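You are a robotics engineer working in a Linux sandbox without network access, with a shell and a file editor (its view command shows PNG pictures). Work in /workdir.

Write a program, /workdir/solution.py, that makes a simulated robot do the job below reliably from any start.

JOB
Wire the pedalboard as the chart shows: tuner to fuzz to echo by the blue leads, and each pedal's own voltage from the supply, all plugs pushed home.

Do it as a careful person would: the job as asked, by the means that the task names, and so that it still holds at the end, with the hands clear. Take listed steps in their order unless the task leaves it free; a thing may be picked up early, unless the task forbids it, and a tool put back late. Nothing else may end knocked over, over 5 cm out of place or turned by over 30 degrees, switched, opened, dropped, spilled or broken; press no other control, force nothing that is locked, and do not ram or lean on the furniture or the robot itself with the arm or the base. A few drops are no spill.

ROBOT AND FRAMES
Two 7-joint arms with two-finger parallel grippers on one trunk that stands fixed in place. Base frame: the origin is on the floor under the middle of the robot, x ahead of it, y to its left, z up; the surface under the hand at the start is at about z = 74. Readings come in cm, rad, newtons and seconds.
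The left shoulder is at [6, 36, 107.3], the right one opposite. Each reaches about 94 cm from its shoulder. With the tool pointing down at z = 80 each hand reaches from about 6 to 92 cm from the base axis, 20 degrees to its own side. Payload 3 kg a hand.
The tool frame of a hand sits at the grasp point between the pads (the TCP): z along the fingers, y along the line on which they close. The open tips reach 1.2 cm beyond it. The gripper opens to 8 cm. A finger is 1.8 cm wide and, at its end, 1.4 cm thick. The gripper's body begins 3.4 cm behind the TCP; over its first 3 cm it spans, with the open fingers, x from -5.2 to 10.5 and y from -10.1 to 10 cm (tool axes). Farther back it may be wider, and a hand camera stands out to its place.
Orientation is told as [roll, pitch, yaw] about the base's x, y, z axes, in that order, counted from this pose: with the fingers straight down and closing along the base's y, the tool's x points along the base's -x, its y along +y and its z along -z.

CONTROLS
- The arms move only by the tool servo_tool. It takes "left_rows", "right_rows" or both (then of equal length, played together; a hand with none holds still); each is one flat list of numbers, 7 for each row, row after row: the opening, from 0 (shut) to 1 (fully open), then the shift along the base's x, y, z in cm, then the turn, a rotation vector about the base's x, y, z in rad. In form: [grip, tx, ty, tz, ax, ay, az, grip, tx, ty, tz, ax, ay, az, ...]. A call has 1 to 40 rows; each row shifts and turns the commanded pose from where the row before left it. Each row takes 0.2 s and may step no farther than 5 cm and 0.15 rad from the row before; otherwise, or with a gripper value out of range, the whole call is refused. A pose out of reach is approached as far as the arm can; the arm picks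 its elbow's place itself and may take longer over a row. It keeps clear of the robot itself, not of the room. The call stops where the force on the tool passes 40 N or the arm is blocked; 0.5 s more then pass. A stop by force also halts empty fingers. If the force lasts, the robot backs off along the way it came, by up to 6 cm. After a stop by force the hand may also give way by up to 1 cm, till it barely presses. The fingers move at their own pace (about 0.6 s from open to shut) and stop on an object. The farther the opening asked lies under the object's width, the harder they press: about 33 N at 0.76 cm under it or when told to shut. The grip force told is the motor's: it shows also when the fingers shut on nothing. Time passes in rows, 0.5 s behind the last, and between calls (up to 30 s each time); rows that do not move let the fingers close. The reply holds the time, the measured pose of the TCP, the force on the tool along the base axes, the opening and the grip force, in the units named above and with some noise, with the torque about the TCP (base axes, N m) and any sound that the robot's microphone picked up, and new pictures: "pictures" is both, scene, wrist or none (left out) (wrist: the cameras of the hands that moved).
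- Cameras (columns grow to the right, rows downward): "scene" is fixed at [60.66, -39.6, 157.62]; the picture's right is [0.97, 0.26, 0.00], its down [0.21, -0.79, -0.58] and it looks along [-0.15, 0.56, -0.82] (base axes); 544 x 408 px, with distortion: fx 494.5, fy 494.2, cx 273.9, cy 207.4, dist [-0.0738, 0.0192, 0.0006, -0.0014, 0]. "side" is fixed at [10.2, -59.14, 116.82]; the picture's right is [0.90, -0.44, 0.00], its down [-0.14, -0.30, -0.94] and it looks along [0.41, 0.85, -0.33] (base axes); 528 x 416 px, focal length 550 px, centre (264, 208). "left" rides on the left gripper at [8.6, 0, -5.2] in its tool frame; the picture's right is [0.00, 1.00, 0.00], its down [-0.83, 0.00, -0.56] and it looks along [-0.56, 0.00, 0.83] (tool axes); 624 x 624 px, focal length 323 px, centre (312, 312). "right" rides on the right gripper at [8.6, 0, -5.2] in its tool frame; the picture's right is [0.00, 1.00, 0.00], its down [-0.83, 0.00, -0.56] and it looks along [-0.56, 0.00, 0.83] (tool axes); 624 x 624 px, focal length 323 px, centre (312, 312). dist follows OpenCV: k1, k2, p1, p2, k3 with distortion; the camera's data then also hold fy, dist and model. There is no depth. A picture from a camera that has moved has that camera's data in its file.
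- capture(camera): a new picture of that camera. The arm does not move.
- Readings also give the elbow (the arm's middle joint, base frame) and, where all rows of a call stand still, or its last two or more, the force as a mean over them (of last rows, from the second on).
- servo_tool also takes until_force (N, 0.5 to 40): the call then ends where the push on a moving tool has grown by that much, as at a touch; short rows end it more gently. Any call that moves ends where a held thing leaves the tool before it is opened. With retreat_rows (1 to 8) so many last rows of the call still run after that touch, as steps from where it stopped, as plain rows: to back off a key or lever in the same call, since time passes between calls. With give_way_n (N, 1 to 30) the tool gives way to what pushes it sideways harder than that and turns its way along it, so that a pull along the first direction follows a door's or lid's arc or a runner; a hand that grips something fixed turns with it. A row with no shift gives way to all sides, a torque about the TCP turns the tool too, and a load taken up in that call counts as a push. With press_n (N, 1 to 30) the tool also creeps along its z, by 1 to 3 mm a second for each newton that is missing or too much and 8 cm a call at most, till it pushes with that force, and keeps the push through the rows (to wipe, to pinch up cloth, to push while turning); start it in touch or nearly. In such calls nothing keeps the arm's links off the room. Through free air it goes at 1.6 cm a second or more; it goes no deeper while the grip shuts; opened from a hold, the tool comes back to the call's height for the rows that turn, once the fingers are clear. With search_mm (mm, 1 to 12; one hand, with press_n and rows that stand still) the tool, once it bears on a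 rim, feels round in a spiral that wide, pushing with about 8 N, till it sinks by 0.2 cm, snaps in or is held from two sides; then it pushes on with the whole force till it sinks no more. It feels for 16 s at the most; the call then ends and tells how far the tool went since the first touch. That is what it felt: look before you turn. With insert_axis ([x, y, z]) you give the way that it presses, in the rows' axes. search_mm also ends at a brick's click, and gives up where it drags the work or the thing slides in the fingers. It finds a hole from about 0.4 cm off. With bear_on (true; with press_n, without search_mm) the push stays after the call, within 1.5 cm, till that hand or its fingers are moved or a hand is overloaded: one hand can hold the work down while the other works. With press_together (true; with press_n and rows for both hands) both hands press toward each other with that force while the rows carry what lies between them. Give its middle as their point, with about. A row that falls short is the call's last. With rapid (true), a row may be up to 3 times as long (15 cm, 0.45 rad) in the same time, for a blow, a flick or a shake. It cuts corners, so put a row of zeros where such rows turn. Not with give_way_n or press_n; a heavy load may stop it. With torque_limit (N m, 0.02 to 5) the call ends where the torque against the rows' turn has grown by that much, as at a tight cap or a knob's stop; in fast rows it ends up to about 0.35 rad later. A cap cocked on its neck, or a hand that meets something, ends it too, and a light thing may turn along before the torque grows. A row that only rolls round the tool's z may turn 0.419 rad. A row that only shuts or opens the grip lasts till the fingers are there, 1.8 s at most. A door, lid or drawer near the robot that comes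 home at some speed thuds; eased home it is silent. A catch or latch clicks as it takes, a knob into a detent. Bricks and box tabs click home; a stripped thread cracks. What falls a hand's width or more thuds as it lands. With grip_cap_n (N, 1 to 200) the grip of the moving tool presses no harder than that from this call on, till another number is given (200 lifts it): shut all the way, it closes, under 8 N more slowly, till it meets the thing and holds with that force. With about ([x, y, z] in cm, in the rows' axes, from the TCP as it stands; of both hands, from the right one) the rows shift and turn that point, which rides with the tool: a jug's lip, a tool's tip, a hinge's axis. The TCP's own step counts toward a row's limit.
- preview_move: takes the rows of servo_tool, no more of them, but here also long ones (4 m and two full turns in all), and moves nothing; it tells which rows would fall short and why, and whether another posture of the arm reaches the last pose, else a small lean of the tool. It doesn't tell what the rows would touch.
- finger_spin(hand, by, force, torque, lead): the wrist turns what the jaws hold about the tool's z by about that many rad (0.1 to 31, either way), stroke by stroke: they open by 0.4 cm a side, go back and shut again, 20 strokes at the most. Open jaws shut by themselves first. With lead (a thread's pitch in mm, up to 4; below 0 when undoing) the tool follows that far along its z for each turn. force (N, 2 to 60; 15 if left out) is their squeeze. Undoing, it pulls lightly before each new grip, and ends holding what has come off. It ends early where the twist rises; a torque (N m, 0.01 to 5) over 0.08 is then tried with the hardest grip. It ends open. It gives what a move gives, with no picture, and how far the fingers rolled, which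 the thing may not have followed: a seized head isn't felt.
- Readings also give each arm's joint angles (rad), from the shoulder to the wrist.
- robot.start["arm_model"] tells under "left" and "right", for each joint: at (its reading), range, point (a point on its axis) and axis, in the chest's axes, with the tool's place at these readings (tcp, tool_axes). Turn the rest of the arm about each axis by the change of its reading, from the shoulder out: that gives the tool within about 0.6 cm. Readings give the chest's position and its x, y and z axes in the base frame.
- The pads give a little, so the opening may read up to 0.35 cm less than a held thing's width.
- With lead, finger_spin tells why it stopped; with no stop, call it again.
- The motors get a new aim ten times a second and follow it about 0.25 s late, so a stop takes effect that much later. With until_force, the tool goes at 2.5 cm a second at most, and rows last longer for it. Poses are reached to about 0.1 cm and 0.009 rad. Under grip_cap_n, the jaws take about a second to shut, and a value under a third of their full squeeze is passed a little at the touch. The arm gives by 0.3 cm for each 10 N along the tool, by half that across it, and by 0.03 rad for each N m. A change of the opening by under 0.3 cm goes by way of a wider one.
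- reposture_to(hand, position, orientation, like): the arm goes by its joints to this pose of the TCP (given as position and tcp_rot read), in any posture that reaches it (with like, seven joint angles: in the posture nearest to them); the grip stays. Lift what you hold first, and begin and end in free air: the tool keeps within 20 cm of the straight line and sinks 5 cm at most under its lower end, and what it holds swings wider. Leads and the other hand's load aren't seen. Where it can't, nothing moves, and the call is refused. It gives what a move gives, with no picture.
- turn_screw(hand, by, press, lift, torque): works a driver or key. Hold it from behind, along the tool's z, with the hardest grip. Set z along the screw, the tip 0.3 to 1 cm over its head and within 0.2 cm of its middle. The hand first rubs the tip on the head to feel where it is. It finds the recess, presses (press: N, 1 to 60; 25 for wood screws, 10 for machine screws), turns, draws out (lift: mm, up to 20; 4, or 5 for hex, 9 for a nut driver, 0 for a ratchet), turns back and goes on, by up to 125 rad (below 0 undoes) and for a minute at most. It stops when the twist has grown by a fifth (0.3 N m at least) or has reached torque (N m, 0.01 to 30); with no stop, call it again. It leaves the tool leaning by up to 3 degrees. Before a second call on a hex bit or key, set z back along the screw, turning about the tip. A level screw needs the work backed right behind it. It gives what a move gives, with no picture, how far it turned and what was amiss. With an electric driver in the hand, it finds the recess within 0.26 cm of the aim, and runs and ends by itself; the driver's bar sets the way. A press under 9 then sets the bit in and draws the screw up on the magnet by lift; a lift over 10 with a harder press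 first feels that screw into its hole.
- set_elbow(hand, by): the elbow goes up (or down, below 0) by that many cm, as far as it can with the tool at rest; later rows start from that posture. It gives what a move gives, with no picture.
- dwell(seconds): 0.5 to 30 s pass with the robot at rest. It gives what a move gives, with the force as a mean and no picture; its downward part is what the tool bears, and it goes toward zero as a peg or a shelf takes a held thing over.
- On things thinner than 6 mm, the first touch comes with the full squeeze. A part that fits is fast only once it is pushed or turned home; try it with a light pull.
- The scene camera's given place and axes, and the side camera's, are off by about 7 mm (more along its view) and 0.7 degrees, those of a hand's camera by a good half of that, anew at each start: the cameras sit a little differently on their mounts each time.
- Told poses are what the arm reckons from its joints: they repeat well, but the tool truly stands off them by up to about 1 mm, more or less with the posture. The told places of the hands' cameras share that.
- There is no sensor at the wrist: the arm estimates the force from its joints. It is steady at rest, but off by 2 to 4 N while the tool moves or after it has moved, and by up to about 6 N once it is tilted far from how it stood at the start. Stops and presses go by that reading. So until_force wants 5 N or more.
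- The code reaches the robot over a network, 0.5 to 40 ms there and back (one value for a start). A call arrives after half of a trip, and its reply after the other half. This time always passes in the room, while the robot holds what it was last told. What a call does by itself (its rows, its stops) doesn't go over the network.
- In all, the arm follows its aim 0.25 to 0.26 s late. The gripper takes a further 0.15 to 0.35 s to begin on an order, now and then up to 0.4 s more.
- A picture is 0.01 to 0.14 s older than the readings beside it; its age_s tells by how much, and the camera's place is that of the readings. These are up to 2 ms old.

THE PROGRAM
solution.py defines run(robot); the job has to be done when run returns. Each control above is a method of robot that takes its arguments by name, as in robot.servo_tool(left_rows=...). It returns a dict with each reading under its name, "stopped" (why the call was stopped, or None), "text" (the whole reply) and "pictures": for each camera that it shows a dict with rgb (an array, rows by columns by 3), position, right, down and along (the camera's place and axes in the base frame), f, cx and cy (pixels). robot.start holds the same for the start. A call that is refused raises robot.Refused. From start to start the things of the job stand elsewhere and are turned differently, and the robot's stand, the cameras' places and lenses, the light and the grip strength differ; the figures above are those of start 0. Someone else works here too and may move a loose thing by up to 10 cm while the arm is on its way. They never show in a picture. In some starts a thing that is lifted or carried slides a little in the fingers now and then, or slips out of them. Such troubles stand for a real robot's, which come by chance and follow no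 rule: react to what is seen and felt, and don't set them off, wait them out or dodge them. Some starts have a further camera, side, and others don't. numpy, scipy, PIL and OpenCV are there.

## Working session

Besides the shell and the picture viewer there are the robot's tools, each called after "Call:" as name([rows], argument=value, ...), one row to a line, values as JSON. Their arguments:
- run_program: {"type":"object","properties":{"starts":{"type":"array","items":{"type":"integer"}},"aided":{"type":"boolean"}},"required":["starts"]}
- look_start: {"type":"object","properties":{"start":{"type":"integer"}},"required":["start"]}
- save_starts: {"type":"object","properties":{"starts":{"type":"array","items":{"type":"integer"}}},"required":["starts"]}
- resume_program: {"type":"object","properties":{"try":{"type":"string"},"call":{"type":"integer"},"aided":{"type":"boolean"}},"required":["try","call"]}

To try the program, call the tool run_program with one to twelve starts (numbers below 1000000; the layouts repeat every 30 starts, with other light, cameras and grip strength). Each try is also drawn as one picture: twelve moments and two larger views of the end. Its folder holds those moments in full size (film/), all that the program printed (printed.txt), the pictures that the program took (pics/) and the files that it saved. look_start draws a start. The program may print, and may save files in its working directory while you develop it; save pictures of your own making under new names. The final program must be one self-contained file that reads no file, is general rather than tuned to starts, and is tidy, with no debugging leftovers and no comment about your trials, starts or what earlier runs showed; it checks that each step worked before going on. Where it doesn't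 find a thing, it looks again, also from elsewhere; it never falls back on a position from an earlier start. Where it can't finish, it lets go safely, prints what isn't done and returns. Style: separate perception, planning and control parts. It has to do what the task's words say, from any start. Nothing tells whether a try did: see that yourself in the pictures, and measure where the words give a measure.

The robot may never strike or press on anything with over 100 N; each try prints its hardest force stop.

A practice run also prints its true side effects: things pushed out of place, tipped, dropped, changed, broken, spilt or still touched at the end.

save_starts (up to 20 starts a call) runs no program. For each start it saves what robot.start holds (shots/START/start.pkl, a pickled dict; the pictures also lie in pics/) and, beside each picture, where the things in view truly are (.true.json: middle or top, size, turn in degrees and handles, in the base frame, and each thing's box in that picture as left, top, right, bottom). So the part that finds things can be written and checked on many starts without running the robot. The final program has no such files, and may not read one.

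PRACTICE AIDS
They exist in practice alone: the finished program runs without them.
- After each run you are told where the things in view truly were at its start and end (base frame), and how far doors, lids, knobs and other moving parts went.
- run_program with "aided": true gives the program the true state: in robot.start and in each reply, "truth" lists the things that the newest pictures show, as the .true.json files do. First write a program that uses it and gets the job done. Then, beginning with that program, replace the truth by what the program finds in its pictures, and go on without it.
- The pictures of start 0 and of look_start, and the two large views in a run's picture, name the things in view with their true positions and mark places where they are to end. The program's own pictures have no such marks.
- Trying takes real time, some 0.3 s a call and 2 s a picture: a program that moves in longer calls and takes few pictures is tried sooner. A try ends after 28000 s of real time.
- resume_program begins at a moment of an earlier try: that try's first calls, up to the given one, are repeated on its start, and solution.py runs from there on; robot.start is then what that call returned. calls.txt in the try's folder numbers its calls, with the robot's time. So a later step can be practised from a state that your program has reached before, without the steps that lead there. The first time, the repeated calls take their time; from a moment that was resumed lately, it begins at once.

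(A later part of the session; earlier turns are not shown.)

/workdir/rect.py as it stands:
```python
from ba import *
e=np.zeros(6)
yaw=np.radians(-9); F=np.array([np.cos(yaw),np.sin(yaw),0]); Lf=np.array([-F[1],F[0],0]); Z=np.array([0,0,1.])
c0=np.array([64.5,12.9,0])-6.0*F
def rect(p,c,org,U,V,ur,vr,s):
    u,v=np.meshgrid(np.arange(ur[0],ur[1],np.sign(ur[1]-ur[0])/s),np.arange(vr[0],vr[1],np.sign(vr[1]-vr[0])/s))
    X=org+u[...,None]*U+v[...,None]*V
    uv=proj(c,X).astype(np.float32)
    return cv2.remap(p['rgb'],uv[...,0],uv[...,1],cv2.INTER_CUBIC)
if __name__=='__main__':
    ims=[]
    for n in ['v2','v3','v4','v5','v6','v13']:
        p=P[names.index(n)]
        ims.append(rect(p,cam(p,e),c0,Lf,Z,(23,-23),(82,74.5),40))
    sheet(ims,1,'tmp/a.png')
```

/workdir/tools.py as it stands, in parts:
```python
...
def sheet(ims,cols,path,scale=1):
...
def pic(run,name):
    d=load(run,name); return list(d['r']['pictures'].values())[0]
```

View /workdir/tmp/a.png

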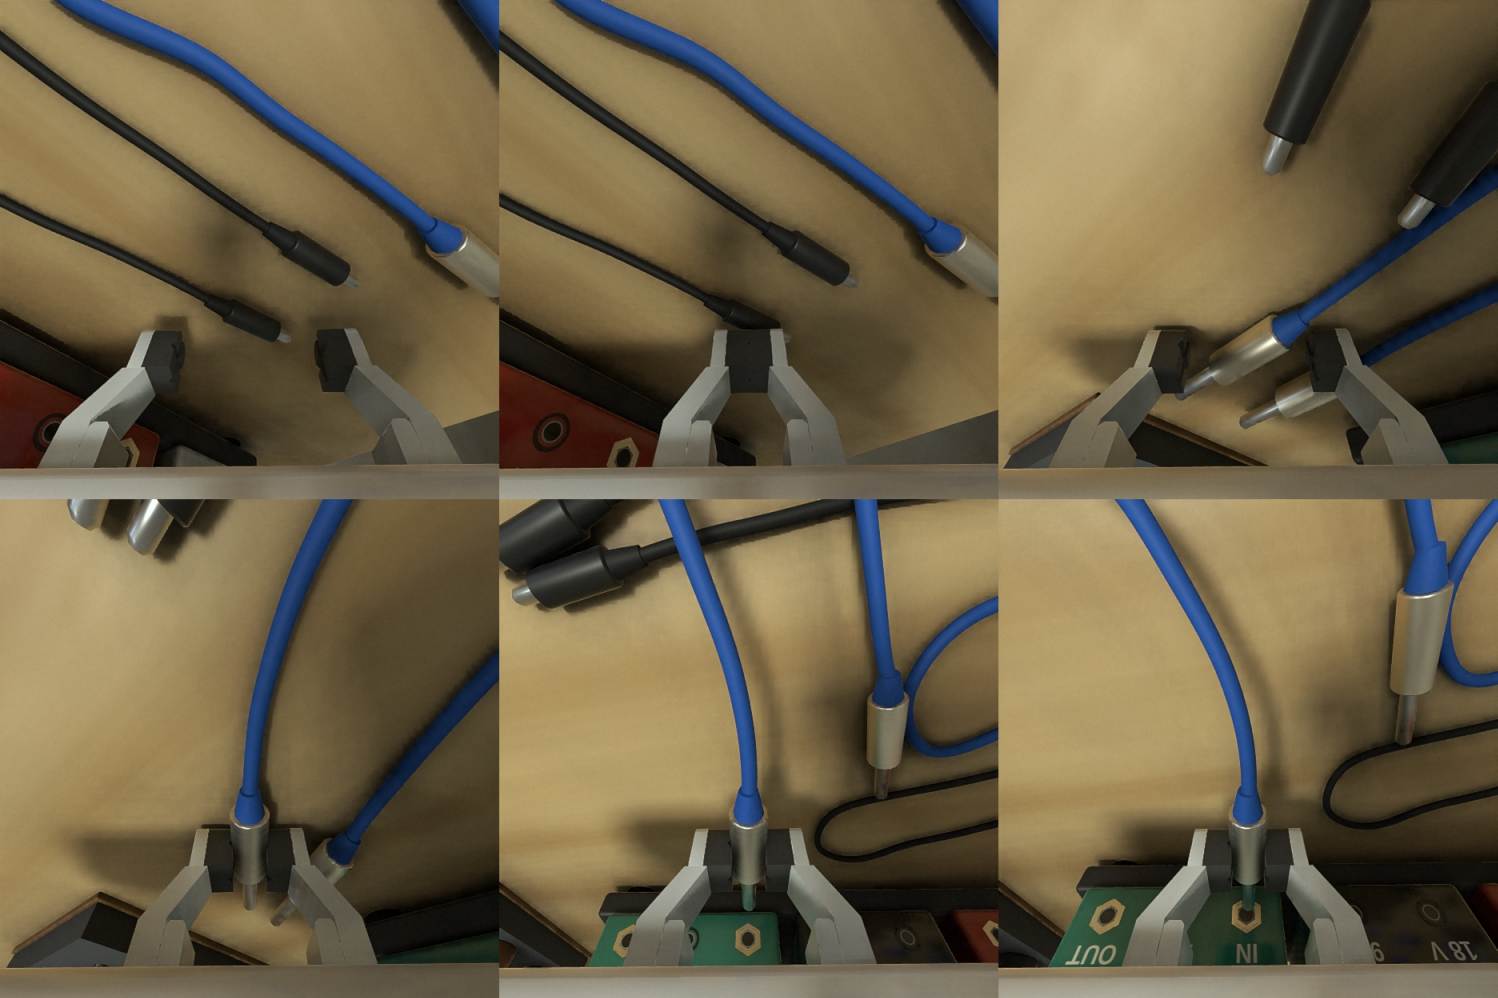

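```bash
cd /workdir; ls; cat explore_lib.py; cat tools.py; cat coarse.py
```

```text
ba.py
ba2.py
coarse.py
explore_lib.py
pics
plot_layouts.py
rect.py
rect2.py
runs
shots
solution.py
start0
tmp
tools.py
import numpy as np, pickle
from scipy.spatial.transform import Rotation as Rot
R0=np.diag([-1.,1,-1])
def ori(roll=0,pitch=0,yaw=0): return Rot.from_euler('xyz',[roll,pitch,yaw]).as_matrix()@R0
class Arm:
    def __init__(s,robot,side,state):
        s.r=robot; s.side=side; s.st=state; s.grip=1.0
    @property
    def p(s): return np.array(s.st['last'][s.side+'_position'],float)
    @property
    def R(s): return ori(*s.st['last'][s.side+'_tcp_rot'])
    def rows(s,p,R,step=4.0,turn=0.14):
        d=np.array(p,float)-s.p; w=Rot.from_matrix(R@s.R.T).as_rotvec()
        n=int(max(1,np.ceil(np.linalg.norm(d)/step),np.ceil(np.linalg.norm(w)/turn)))
        return [float(v) for _ in range(n) for v in [s.grip,*(d/n),*(w/n)]]
    def call(s,rows,**k):
        r=s.r.servo_tool(**{s.side+'_rows':rows},**k); s.st['last']=r
        if r['stopped']: print('STOP',r['stopped'])
        return r
    def go(s,p,R=None,step=4.0,**k):
        return s.call(s.rows(p,s.R if R is None else R,step),**k)
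    def set_grip(s,g,**k):
        s.grip=g; return s.call([g,0,0,0,0,0,0],**k)
    def look(s,name,cam=None):
        r=s.r.capture(camera=cam or s.side)
        pickle.dump({'r':r,'last':{k:v for k,v in s.st['last'].items() if k!='pictures'}},open(name+'.pkl','wb'))
        return r
    def show(s,tag=''):
        L=s.st['last']; k=s.side
        print(tag,'t',L['t'],'p',L[k+'_position'],'rot',L[k+'_tcp_rot'],'F',L[k+'_force'],'T',L[k+'_torque'],'open',L[k+'_opening'],L[k+'_finger_force'],'q',L[k+'_joint angles'],'elb',L[k+'_elbow'])
import pickle, json, glob, numpy as np, cv2
from PIL import Image
def start(i): return pickle.load(open(f'/workdir/shots/{i}/start.pkl','rb'))
def truth(i):
    out={}
    for f in sorted(glob.glob(f'/workdir/shots/{i}/pics/*.true.json')):
        for t in json.load(open(f))['things']:
            out[(t['name'],tuple(t.get('centre',t.get('top',[]))))]=t
    return list(out.values())
def sheet(ims,cols,path,scale=1):
    h=max(i.shape[0] for i in ims); w=max(i.shape[1] for i in ims)
    rows=(len(ims)+cols-1)//cols
    S=np.zeros((rows*h,cols*w,3),np.uint8)
    for k,im in enumerate(ims):
        if im.ndim==2: im=np.dstack([im]*3)
        S[k//cols*h:k//cols*h+im.shape[0],k%cols*w:k%cols*w+im.shape[1]]=im
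    if scale!=1: S=cv2.resize(S,None,fx=scale,fy=scale,interpolation=cv2.INTER_AREA if scale<1 else cv2.INTER_CUBIC)
    Image.fromarray(S).save(path)
def load(run,name):
    d=pickle.load(open(f'/workdir/runs/{run}/{name}.pkl','rb')); return d
def pic(run,name):
    d=load(run,name); return list(d['r']['pictures'].values())[0]
from tools import *
import time
def project(p,X):
    R=np.array([p['right'],p['down'],p['along']]); Y=(X-p['position'])@R.T
    z=np.maximum(Y[...,2],1e-3); x=Y[...,0]/z; y=Y[...,1]/z
    ok=(Y[...,2]>1)&(abs(x)<1.1)&(abs(y)<1.1)
    if 'dist' in p:
        k1,k2,p1,p2,k3=p['dist']; r2=x*x+y*y; g=1+k1*r2+k2*r2**2+k3*r2**3
        x,y=x*g+2*p1*x*y+p2*(r2+2*x*x),y*g+p1*(r2+2*y*y)+2*p2*x*y
    uv=np.stack([x*p['f']+p['cx']-.5,y*p.get('fy',p['f'])+p['cy']-.5],-1); uv[~ok]=-99
    return uv.astype(np.float32)
def masks(rgb):
    r,g,b=cv2.GaussianBlur(rgb.astype(np.float32),(0,0),1).transpose(2,0,1)+4
    return ((r>2.3*g)&(r>2*b)&(b>0.5*g)).astype(np.float32),((g>1.5*r)&(g>b)).astype(np.float32)
def coarse(pics):
    st=0.5; xs=np.arange(15,120,st); ys=np.arange(-60,75,st)
    X=np.stack(np.broadcast_arrays(xs[:,None],ys[None],80.5),-1)
    red=grn=0
    for p in pics:
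        uv=project(p,X); r,g=masks(p['rgb']); red=red+cv2.remap(r,uv,None,1); grn=grn+cv2.remap(g,uv,None,1)
    best=(-1,)
    k=np.arange(-56,57)*st
    for a in np.radians(np.arange(-40,41,1.5)):
        f=k[:,None]*np.cos(a)+k[None]*np.sin(a); s=-k[:,None]*np.sin(a)+k[None]*np.cos(a)
        sc=[]
        for m,mid in((red,6.8),(grn,-15.6)):
            d=np.maximum(abs(s-mid)-5.4,abs(f-5.35)-5.35)
            T=(np.clip(0.5-d/st,0,1)*1.5-0.5*(d<3)).astype(np.float32)
            sc.append(np.maximum(cv2.filter2D(m,-1,T,borderType=0),0)*st*st/115)
        S=np.sqrt(sc[0]*sc[1]); i,j=np.unravel_index(S.argmax(),S.shape)
        if S[i,j]>best[0]: best=(S[i,j],xs[i],ys[j],a)
    return best
if __name__=='__main__':
    B={}
    for i in range(30):
        d=start(i); b=coarse(list(d['pictures'].values())); B[i]=b
        F=np.array([np.cos(b[3]),np.sin(b[3])]); L=np.array([-F[1],F[0]])
        o=''
        for t in truth(i):
            if 'plug' in t['name']:
                c=np.array(t['centre'][:2])-b[1:3]; o+=' %s(%5.1f,%4.1f,%4d)'%('B' if 'patch' in t['name'] else 'k',c@L,-c@F,(t['yaw']+90-np.degrees(b[3])+180)%360-180)
        print(i,'%.1f [%.1f %.1f %3d]'%(*b[:3],np.degrees(b[3])),o)
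    pickle.dump(B,open('tmp/boards.pkl','wb'))
```

View /workdir/start0/pics/000_scene.png

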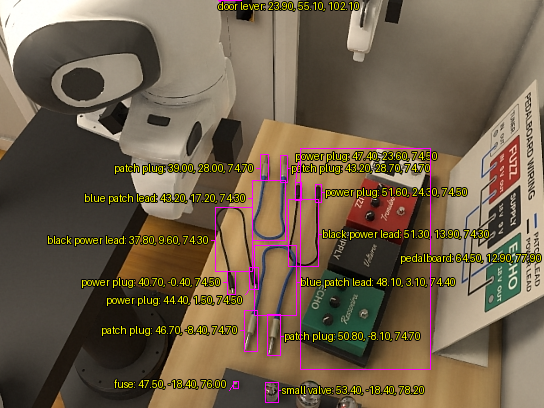

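```bash
cd /workdir; ls tmp | head -100; ls runs; ls runs/008_start0 | head -50; cat plot_layouts.py; cat solution.py; cat ba2.py
```

```text
a.png
b.png
boards.pkl
e003.npy
r0.png
r1.png
r2.png
r3.png
r4.png
s0.png
s1.png
s2.png
s3.png
s4.png
003_start0
004_start0
005_start0
006_start0
007_start0
008_start0
Aa.pkl
Ab.pkl
Ai.pkl
Al.pkl
Ap.pkl
Atop.pkl
Ba.pkl
Bb.pkl
Bc.pkl
Bl.pkl
Bp.pkl
calls.txt
film
film.png
log.pkl
pics
printed.txt
s0.pkl
s1.pkl
s10.pkl
s11.pkl
s12.pkl
s13.pkl
s14.pkl
s15.pkl
s16.pkl
s17.pkl
s18.pkl
s19.pkl
s2.pkl
s3.pkl
s4.pkl
s5.pkl
s6.pkl
s7.pkl
s8.pkl
s9.pkl
solution.py
from tools import *
ims=[]
for i in range(30):
    T=truth(i); im=np.full((300,380,3),255,np.uint8)
    P=lambda x,y:(int((52-y)*5),int((88-x)*5))
    for t in T:
        n=t['name']
        if 'corners' in t:
            cv2.polylines(im,[np.array([P(*c[:2]) for c in t['corners']])],True,(170,170,255) if 'blue' in n else (180,180,180),1)
        elif 'plug' in n:
            a=np.radians(t['yaw']+90); c=np.array(t['centre'][:2]); d=np.array([np.cos(a),np.sin(a)])*t['size'][2]/2
            col=(0,0,255) if 'patch' in n else (0,0,0)
            cv2.line(im,P(*(c-d)),P(*(c+d)),col,int(t['size'][0]*4)); cv2.circle(im,P(*(c+d)),3,(255,0,0),-1)
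            if t['centre'][2]>74.8 or abs(t['tilt']-90)>3: cv2.putText(im,f"{t['centre'][2]:.1f}/{t['tilt']}",P(*c),0,0.4,(255,0,255),1)
        elif 'size' in t:
            cv2.polylines(im,[np.int32([P(*p) for p in cv2.boxPoints((t['centre'][:2],t['size'][:2],t['yaw']))])],True,(0,150,0),1)
        elif 'lever' in n:
            cv2.circle(im,P(*t['handles'][0][:2]),4,(200,100,0),-1)
    cv2.putText(im,str(i),(5,20),0,0.7,(0,0,0),2); cv2.rectangle(im,(0,0),(379,299),(0,0,0),1)
    ims.append(im)
    print(i,len([t for t in T if 'plug' in t['name']]),[t['pivot'] for t in T if 'lever' in t['name']],[t['centre'] for t in T if t['name']=='rectifier valve'])
sheet(ims,5,'tmp/a.png')
import numpy as np, pickle
from scipy.spatial.transform import Rotation as Rot
R0=np.diag([-1.,1,-1])
def ori(roll=0,pitch=0,yaw=0): return Rot.from_euler('xyz',[roll,pitch,yaw]).as_matrix()@R0
class Arm:
    def __init__(s,robot,side,state):
        s.r=robot; s.side=side; s.st=state; s.grip=1.0
    @property
    def p(s): return np.array(s.st['last'][s.side+'_position'],float)
    @property
    def R(s): return ori(*s.st['last'][s.side+'_tcp_rot'])
    def rows(s,p,R,step=4.0,turn=0.14):
        d=np.array(p,float)-s.p; w=Rot.from_matrix(R@s.R.T).as_rotvec()
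        n=int(max(1,np.ceil(np.linalg.norm(d)/step),np.ceil(np.linalg.norm(w)/turn)))
        return [float(v) for _ in range(n) for v in [s.grip,*(d/n),*(w/n)]]
    def call(s,rows,**k):
        r=s.r.servo_tool(**{s.side+'_rows':rows},**k); s.st['last']=r
        if r['stopped']: print('STOP',r['stopped'])
        return r
    def go(s,p,R=None,step=4.0,**k):
        return s.call(s.rows(p,s.R if R is None else R,step),**k)
    def set_grip(s,g,**k):
        s.grip=g; return s.call([g,0,0,0,0,0,0],**k)
    def look(s,name,cam=None):
        r=s.r.capture(camera=cam or s.side)
        pickle.dump({'r':r,'last':{k:v for k,v in s.st['last'].items() if k!='pictures'}},open(name+'.pkl','wb'))
        return r
    def show(s,tag=''):
        L=s.st['last']; k=s.side
        print(tag,'t',L['t'],'p',L[k+'_position'],'rot',L[k+'_tcp_rot'],'F',L[k+'_force'],'T',L[k+'_torque'],'open',L[k+'_opening'],L[k+'_finger_force'],'q',L[k+'_joint angles'],'elb',L[k+'_elbow'])
import time
Z=np.array([0,0,1.])
def run(robot):
    st={'last':robot.start}
    L=Arm(robot,'left',st); Rr=Arm(robot,'right',st)
    log=[]
    oc=L.call
    def call(rows,**k):
        q=st['last']['left_joint angles']; r=oc(rows,**k); log.append((q,rows,r['left_joint angles'],r['left_elbow'])); pickle.dump(log,open('log.pkl','wb')); return r
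    L.call=call
    Rr.go([40,-30,110],ori())
    yaw=np.radians(-9); f=np.array([np.cos(yaw),np.sin(yaw),0]); l=np.array([-f[1],f[0],0]); c=np.array([64.5,12.9,0])-6.15*f
    n=[0]
    def tr(name):
        r=L.look('s%d'%n[0],'scene'); 
        print(n[0],'tcp s,d,z',np.round([(L.p-c)@l,-(L.p-c)@f,L.p[2]],1),[(x['name'][:5],np.round([(x['centre']-c)@l,-(x['centre']-c)@f,x['centre'][2]],1).tolist(),x['yaw']+99,x['tilt']) for x in r['truth'] if name in x['name']]); n[0]+=1; return r
    L.go([50,25,100],ori()); L.show()
    st['last']=robot.set_elbow(hand='left',by=-2); L.show('elbow down')
    st['last']=robot.set_elbow(hand='left',by=5); L.show('elbow up')
    def pick(tag,cen,a,kind,m):
        d=np.array([np.cos(a),np.sin(a),0])
        off,D=(-1.0,1.4) if kind=='patch' else (-0.2,1.05)
        g=np.array(cen)+off*d; g[2]=75.38
        w=1.8*np.tan(abs(m))+D/np.cos(m)+1.1
        L.grip=w/8
        L.go([*L.p[:2],86]); L.go([*g[:2],84],ori(0,0,a+m)); L.go([*g[:2],77.5],ori(0,0,a+m))
        L.go(g,ori(0,0,a+m),step=0.5,until_force=8); L.show('down'); L.look(tag+'a')
        L.set_grip(0); L.show('shut'); L.look(tag+'b'); tr(kind+' plug'); return g
    g=pick('A',[51.6,24.3,74.5],np.radians(100),'power',np.radians(-55))
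    L.go([*g[:2],84],step=1.5)
    for z in (92,100,108):
        L.go([48,22,z],step=1.5); tr('power plug')
    L.go(c+6.8*l-7*f+108*Z,ori(0,0,yaw),step=1.5); tr('power plug')
    for z in (98,90,83,78.8):
        L.go(c+6.8*l-7*f+z*Z,step=1); tr('power plug')
    L.look('Al')
    hole=c+6.8*l+(77.95+75.38-74.53)*Z
    L.go(hole-3.2*f,step=1); L.go(hole-3.2*f,ori(0,0,yaw));  L.look('Ap')
    for k in range(12):
        r=L.call([0,*(0.2*f),0,0,0]); 
        F=np.array(r['left_force']); print('  depth %.2f'%((L.p-hole)@f+2.4),(F@np.array([f,l,Z]).T).round(1),[x for x in r['text'].split('\n') if 'hear' in x])
        if abs(F@f)>16: break
    L.look('Ai');tr('power plug')
    L.set_grip(0.24); L.go(L.p+8*Z,step=2); tr('power plug')
    L.go([48,15,102],ori(0,0.25,0)); L.look('Atop')
    g=pick('B',[46.7,-8.4,74.7],np.radians(-86),'patch',np.radians(45))
    L.go([*g[:2],84],step=1.5); L.look('Bc')
    L.go([46,-3,100],step=1.5); tr('patch plug')
    L.go([48,0,111],step=1.5); tr('patch plug')
    L.go(c-12*l-9*f+111*Z,ori(0,0,yaw),step=1.5); tr('patch plug')
    for z in (100,90,83,78.8):
        L.go(c-12*l-9*f+z*Z,step=1); tr('patch plug')
    L.look('Bl')
    L.go(c-12*l-5.5*f+78.6*Z,step=1); tr('patch plug'); L.look('Bp')
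from rect import *
S=np.array([(920-x)/40 for x in (170,310,514,654,794,1012,1166,1388,1528,1667)])
kind=[0,0,0,1,0,1,1,0,1,0]
sc=30
yy,xx=np.mgrid[-18:19,-18:19]/sc; rr=np.hypot(xx,yy)
sig=lambda x:1/(1+np.exp(-x/0.025))
T0=(sig(rr-0.36)).astype(np.float32); T1=np.exp(-((rr-0.35)/0.06)**2).astype(np.float32)
e=np.zeros(6); zs=np.full(10,77.9); fs=np.zeros(10)
pts=np.array([c0+s*Lf+77.9*Z for s in S])
for it in range(3):
    obs=[]
    for n,p in zip(names,P):
        if n in('v11','v12','v20','v22','v23','v21'):continue
        c=cam(p,e)
        for k,X in enumerate(pts):
            uv=proj(c,X)
            if (X-c[0])@c[1][:,2]<0 or uv.min()<20 or uv.max()>604 or (uv[1]>395 and (uv[0]<215 or uv[0]>410)) or np.linalg.norm(X-c[0])>30: continue
            w=1.3 if it==0 else 0.9
            im=rect(p,c,X,Lf,Z,(w,-w),(w,-w),sc).astype(np.float32).mean(2)
            r=cv2.matchTemplate(im,T1 if kind[k] else T0,cv2.TM_CCOEFF_NORMED)
            _,v,_,(i,j)=cv2.minMaxLoc(r)
            if v<0.55 or i in(0,r.shape[1]-1) or j in (0,r.shape[0]-1): continue
            di=0.5*(r[j,i-1]-r[j,i+1])/(r[j,i-1]-2*v+r[j,i+1]); dj=0.5*(r[j-1,i]-r[j+1,i])/(r[j-1,i]-2*v+r[j+1,i])
            Y=X+Lf*(w-(i+di+18)/sc)+Z*(w-(j+dj+18)/sc)
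            obs.append((names.index(n),k,proj(c,Y),v))
    def res(x):
        C=[cam(p,x[:6]) for p in P]; Q=x[6:36].reshape(10,3)
        return np.concatenate([proj(C[i],Q[k])-uv for i,k,uv,v in obs]+[x[:3]/0.4*0.3,x[3:6]/0.007*0.3])
    x=least_squares(res,np.r_[e,pts.ravel()],loss='soft_l1',f_scale=0.5).x; e=x[:6]; pts=x[6:].reshape(10,3)
    print(len(obs),e.round(4),np.sqrt(np.mean(res(x)**2)))
for X in pts: print(((X-c0)@np.array([F,Lf,Z]).T).round(3))
r=res(x)[:-6].reshape(-1,2)
for n in range(len(P)):
    m=[i for i,o in enumerate(obs) if o[0]==n]
    if m: print(names[n],len(m),r[m].mean(0).round(2),r[m].std(0).round(2))
np.save('tmp/e003.npy',e)
```

```bash
cd /workdir; python plot_layouts.py >/dev/null; python -c "
from tools import *
sheet([pic('008_start0',n)['rgb'] for n in ['Atop','Aa','Bl','Bp']],2,'tmp/b.png')
"; python coarse.py
```

```text
0 1.4 [59.0 12.0  -4]  B( 14.6,21.1, 104) B( 15.6,16.9, 105) B(-20.6, 6.8, -82) B(-21.2,10.8, -82) k( 10.8,12.4, 104) k( 11.8, 8.2, 104) k(-11.5,13.8, -58) k(-13.6,17.4, -58)
1 1.8 [70.5 16.0   0]  B( 17.2,22.1,  86) B( 17.0,17.9,  86) B(-13.2, 4.2,-100) B(-12.4, 8.3,-102) k( 10.4, 9.3,  95) k( 10.4, 4.6,  95) k(-22.3, 6.6, -58) k(-24.5,10.1, -58)
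2 1.7 [58.5 10.0  -4]  B( 25.2,21.3,  81) B( 24.6,17.2,  81) B(-13.0, 5.6, -47) B(-15.9, 8.7, -47) k( 26.3,11.6,  90) k( 26.3, 7.3,  90) k(-11.2,16.0,-108) k( -9.9,20.0,-108)
3 1.6 [65.5 19.0  12]  B( 17.1,13.4,  70) B( 15.7, 9.4,  70) B(-20.6, 7.4, 119) B(-20.0,10.3,  88) k(  8.1, 6.4,  85) k(  8.7, 2.4,  85) k(-18.1,15.2,-124) k(-16.0,18.5,-126)
4 0.8 [66.5 17.5   2]  B( 19.7,15.8,  73) B( 18.4,11.8,  73) B(-28.0, 3.0,-106) B(-26.9, 7.0,-106) k(  9.3, 7.8,  67) k(  6.8, 3.4,  62) k(-19.0,12.9,-101) k(-17.1,18.0,-103)
5 1.2 [67.5 10.5   0]  B( 24.1,12.8,  84) B( 23.9, 9.9,  87) B( -6.5, 1.0, -94) B( -6.2, 5.2, -94) k( 29.7, 4.8,  93) k( 30.0, 0.6,  93) k( -1.4, 8.7, -97) k( -0.9,14.4,-100)
6 1.5 [59.5 15.0  -1]  B( 21.8,20.3,  80) B( 20.9,16.2,  80) B(-14.1, 7.9, -89) B(-14.2,12.1, -89) k( 26.8, 5.5, 110) k( 28.3, 1.6, 110) k( -8.3,15.8, -71) k( -9.7,19.7, -70)
7 1.4 [70.5 12.0   3]  B( 14.0,20.0, 113) B( 15.7,16.2, 113) B(-20.5, 8.0, -71) B(-21.7,11.9, -71) k( 19.2, 9.7,  93) k( 19.5, 5.6,  93) k(-20.2,19.5, -83) k(-20.7,23.6, -83)
8 1.8 [62.5 23.0  -7]  B( 15.5,20.6,  69) B( 14.0,16.6,  69) B(-16.7, 4.2, -85) B(-16.8, 8.4, -88) k(  4.1,14.1, 130) k(  7.4, 7.3, 111) k(-19.8,14.0, -85) k(-20.2,18.2, -85)
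9 1.4 [58.5 8.5  11]  B( 24.9,15.0,  58) B( 22.6,11.9,  57) B( -9.8, 7.8,-103) B( -8.8,11.8,-104) k( 15.4, 8.0,  66) k( 14.5, 4.4,  63) k( -8.9,15.7, -94) k( -9.0,19.5, -96)
10 1.4 [63.0 16.5  -8]  B( 20.7,22.7,  84) B( 20.0,18.7,  82) B(-17.1, 4.0, -86) B(-17.2, 8.1, -87) k( 13.3,13.7, 119) k( 15.4,10.1, 119) k(-10.9,13.3, -67) k(-12.7,17.2, -67)
11 0.9 [64.5 11.5  -4]  B( 20.4,18.3, 103) B( 21.4,14.2, 102) B(-18.6, 0.7, -90) B(-18.6, 4.9, -90) k( 12.4, 6.9,  61) k( 11.9, 4.4,  72) k(-22.5,11.3, -76) k(-23.5,15.3, -76)
12 1.8 [65.0 18.5   2]  B( 20.5,17.1,  86) B( 20.5,12.9,  86) B(-13.8, 4.1, -83) B(-14.3, 8.3, -83) k( 26.2, 8.2,  99) k( 26.9, 4.1,  99) k( -8.2,13.8, -85) k( -9.0,18.0, -81)
13 1.5 [58.0 12.0  -5]  B( 17.4,21.8,  81) B( 16.8,17.6,  81) B(-19.5, 3.5, -72) B(-20.9, 8.0, -76) k( 10.1, 9.2, 102) k( 10.9, 5.1, 101) k(-22.7,12.1,-105) k(-21.6,16.1,-105)
14 1.3 [67.0 20.5   0]  B(  6.5,17.9,  92) B(  6.7,13.7,  92) B(-15.8, 1.4,-117) B(-13.9, 5.1,-117) k( 14.1, 5.9,  92) k( 14.2, 1.7,  92) k(-26.1, 4.7,-105) k(-24.9, 8.8,-105)
15 1.5 [71.5 15.0  -1]  B( 23.3,22.8, 100) B( 24.1,18.6, 100) B(-11.3, 8.1, -51) B(-14.0,11.4, -50) k( 21.7, 8.6,  73) k( 20.4, 4.6,  73) k( -1.6,16.6, -56) k( -4.7,23.2, -71)
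16 1.5 [77.5 9.0  -2]  B( 11.6,19.2,  88) B( 11.5,15.2,  89) B(-17.6, 4.0, -84) B(-18.0, 8.2, -84) k( 29.4, 9.9,  89) k( 29.4, 5.7,  89) k( -5.5,14.9,-110) k( -4.0,18.7,-110)
17 1.1 [66.5 12.0  -1]  B( 16.9,17.1, 118) B( 18.9,13.3, 119) B(-21.4, 3.4,-107) B(-20.1, 7.4,-109) k( 12.6, 6.1,  91) k( 13.7, 4.2, 106) k(-17.2,12.7, -92) k(-17.1,16.9, -92)
18 1.7 [65.5 12.5  -2]  B( 22.8,16.9,  92) B( 23.0,12.7,  92) B(-18.5, 3.5, -84) B(-18.9, 7.6, -86) k( 14.0,10.1,  87) k( 13.8, 6.0,  86) k(-19.9,12.8, -87) k(-20.2,17.0, -87)
19 1.7 [72.0 10.5   3]  B( 15.5,15.0,  94) B( 15.6,11.0,  96) B(-16.3, 6.7, -95) B(-15.5,11.0, -97) k( 24.0, 7.7,  84) k( 23.6, 3.6,  84) k( -4.7,15.0, -99) k( -5.7,18.6, -89)
20 1.7 [62.5 20.5  -1]  B( 20.2,18.6,  79) B( 19.5,14.4,  79) B(-13.3, 5.8, -78) B(-13.9, 9.0, -75) k( 17.2,10.3,  95) k( 17.6, 6.1,  95) k(-26.4,15.3, -96) k(-25.9,19.5, -96)
21 1.3 [55.5 17.0  -4]  B( 18.7,17.5,  86) B( 18.4,13.3,  86) B(-24.5, 2.4, -84) B(-24.9, 6.6, -84) k( 11.9,10.2,-118) k( 11.4, 7.7,-148) k(-24.1,10.2, -82) k(-27.2,14.1, -80)
22 1.5 [67.0 16.0  -4]  B( 11.2,20.8,  90) B( 11.4,16.5,  89) B(-25.0, 4.0, -87) B(-25.2, 8.2, -87) k( 18.5,10.1,  84) k( 18.1, 5.9,  84) k(-16.0,14.3, -68) k(-17.6,18.2, -68)
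23 1.4 [69.0 16.5   0]  B(  9.9,17.8,  81) B(  9.1,13.5,  81) B(-18.0, 7.5,-114) B(-16.2,11.2,-116) k( 18.5,14.0,  78) k( 17.6, 9.9,  77) k(-27.4, 3.5,-106) k(-26.1, 7.6,-106)
24 1.7 [69.0 11.0  -1]  B( 15.3,15.7,  99) B( 16.1,11.6,  98) B(-21.1, 2.3,-102) B(-20.2, 6.4,-102) k( 24.4, 7.6, 101) k( 25.1, 3.5, 101) k(-11.9,11.5,-105) k(-10.8,15.5,-105)
25 1.6 [69.0 13.0  -7]  B(  5.2,19.9, 102) B(  6.2,15.8, 102) B(-15.5, 4.4, -94) B(-15.4, 8.7, -94) k( 16.3,14.7, 129) k( 18.3,11.0, 123) k(-16.1,16.6, -95) k(-16.5,19.9, -88)
26 1.4 [72.5 9.0  -4]  B( 21.3,19.1, 114) B( 23.3,15.5, 114) B(-16.6, 3.9, -82) B(-17.0, 7.9, -84) k( 15.5,10.5,  65) k( 11.8, 6.1,  60) k( -8.7,15.6,-107) k( -9.7,17.3, -92)
27 1.6 [61.5 12.0   2]  B( 19.1,16.7,  83) B( 18.6,12.6,  83) B(-20.1, 4.5,-109) B(-18.7, 8.5,-109) k( 21.4, 7.5,  78) k( 20.5, 3.3,  78) k(-23.3,15.1,-117) k(-21.4,18.9,-117)
28 2.1 [67.5 14.0   2]  B( 20.9,16.9,  65) B( 19.1,13.0,  65) B(-23.2, 6.1,-116) B(-21.4, 9.9,-116) k( 20.5, 7.7,  94) k( 20.7, 3.6,  94) k(-17.2,14.0, -94) k(-17.0,18.2, -94)
29 1.7 [72.0 21.0   8]  B( 10.6,15.6,  94) B( 10.5,11.6,  94) B(-19.2, 8.0, -96) B(-18.7,12.2, -97) k( 17.5, 6.6,  80) k( 16.7, 2.5,  80) k(-25.0,17.7,-108) k(-23.7,21.7,-108)
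```

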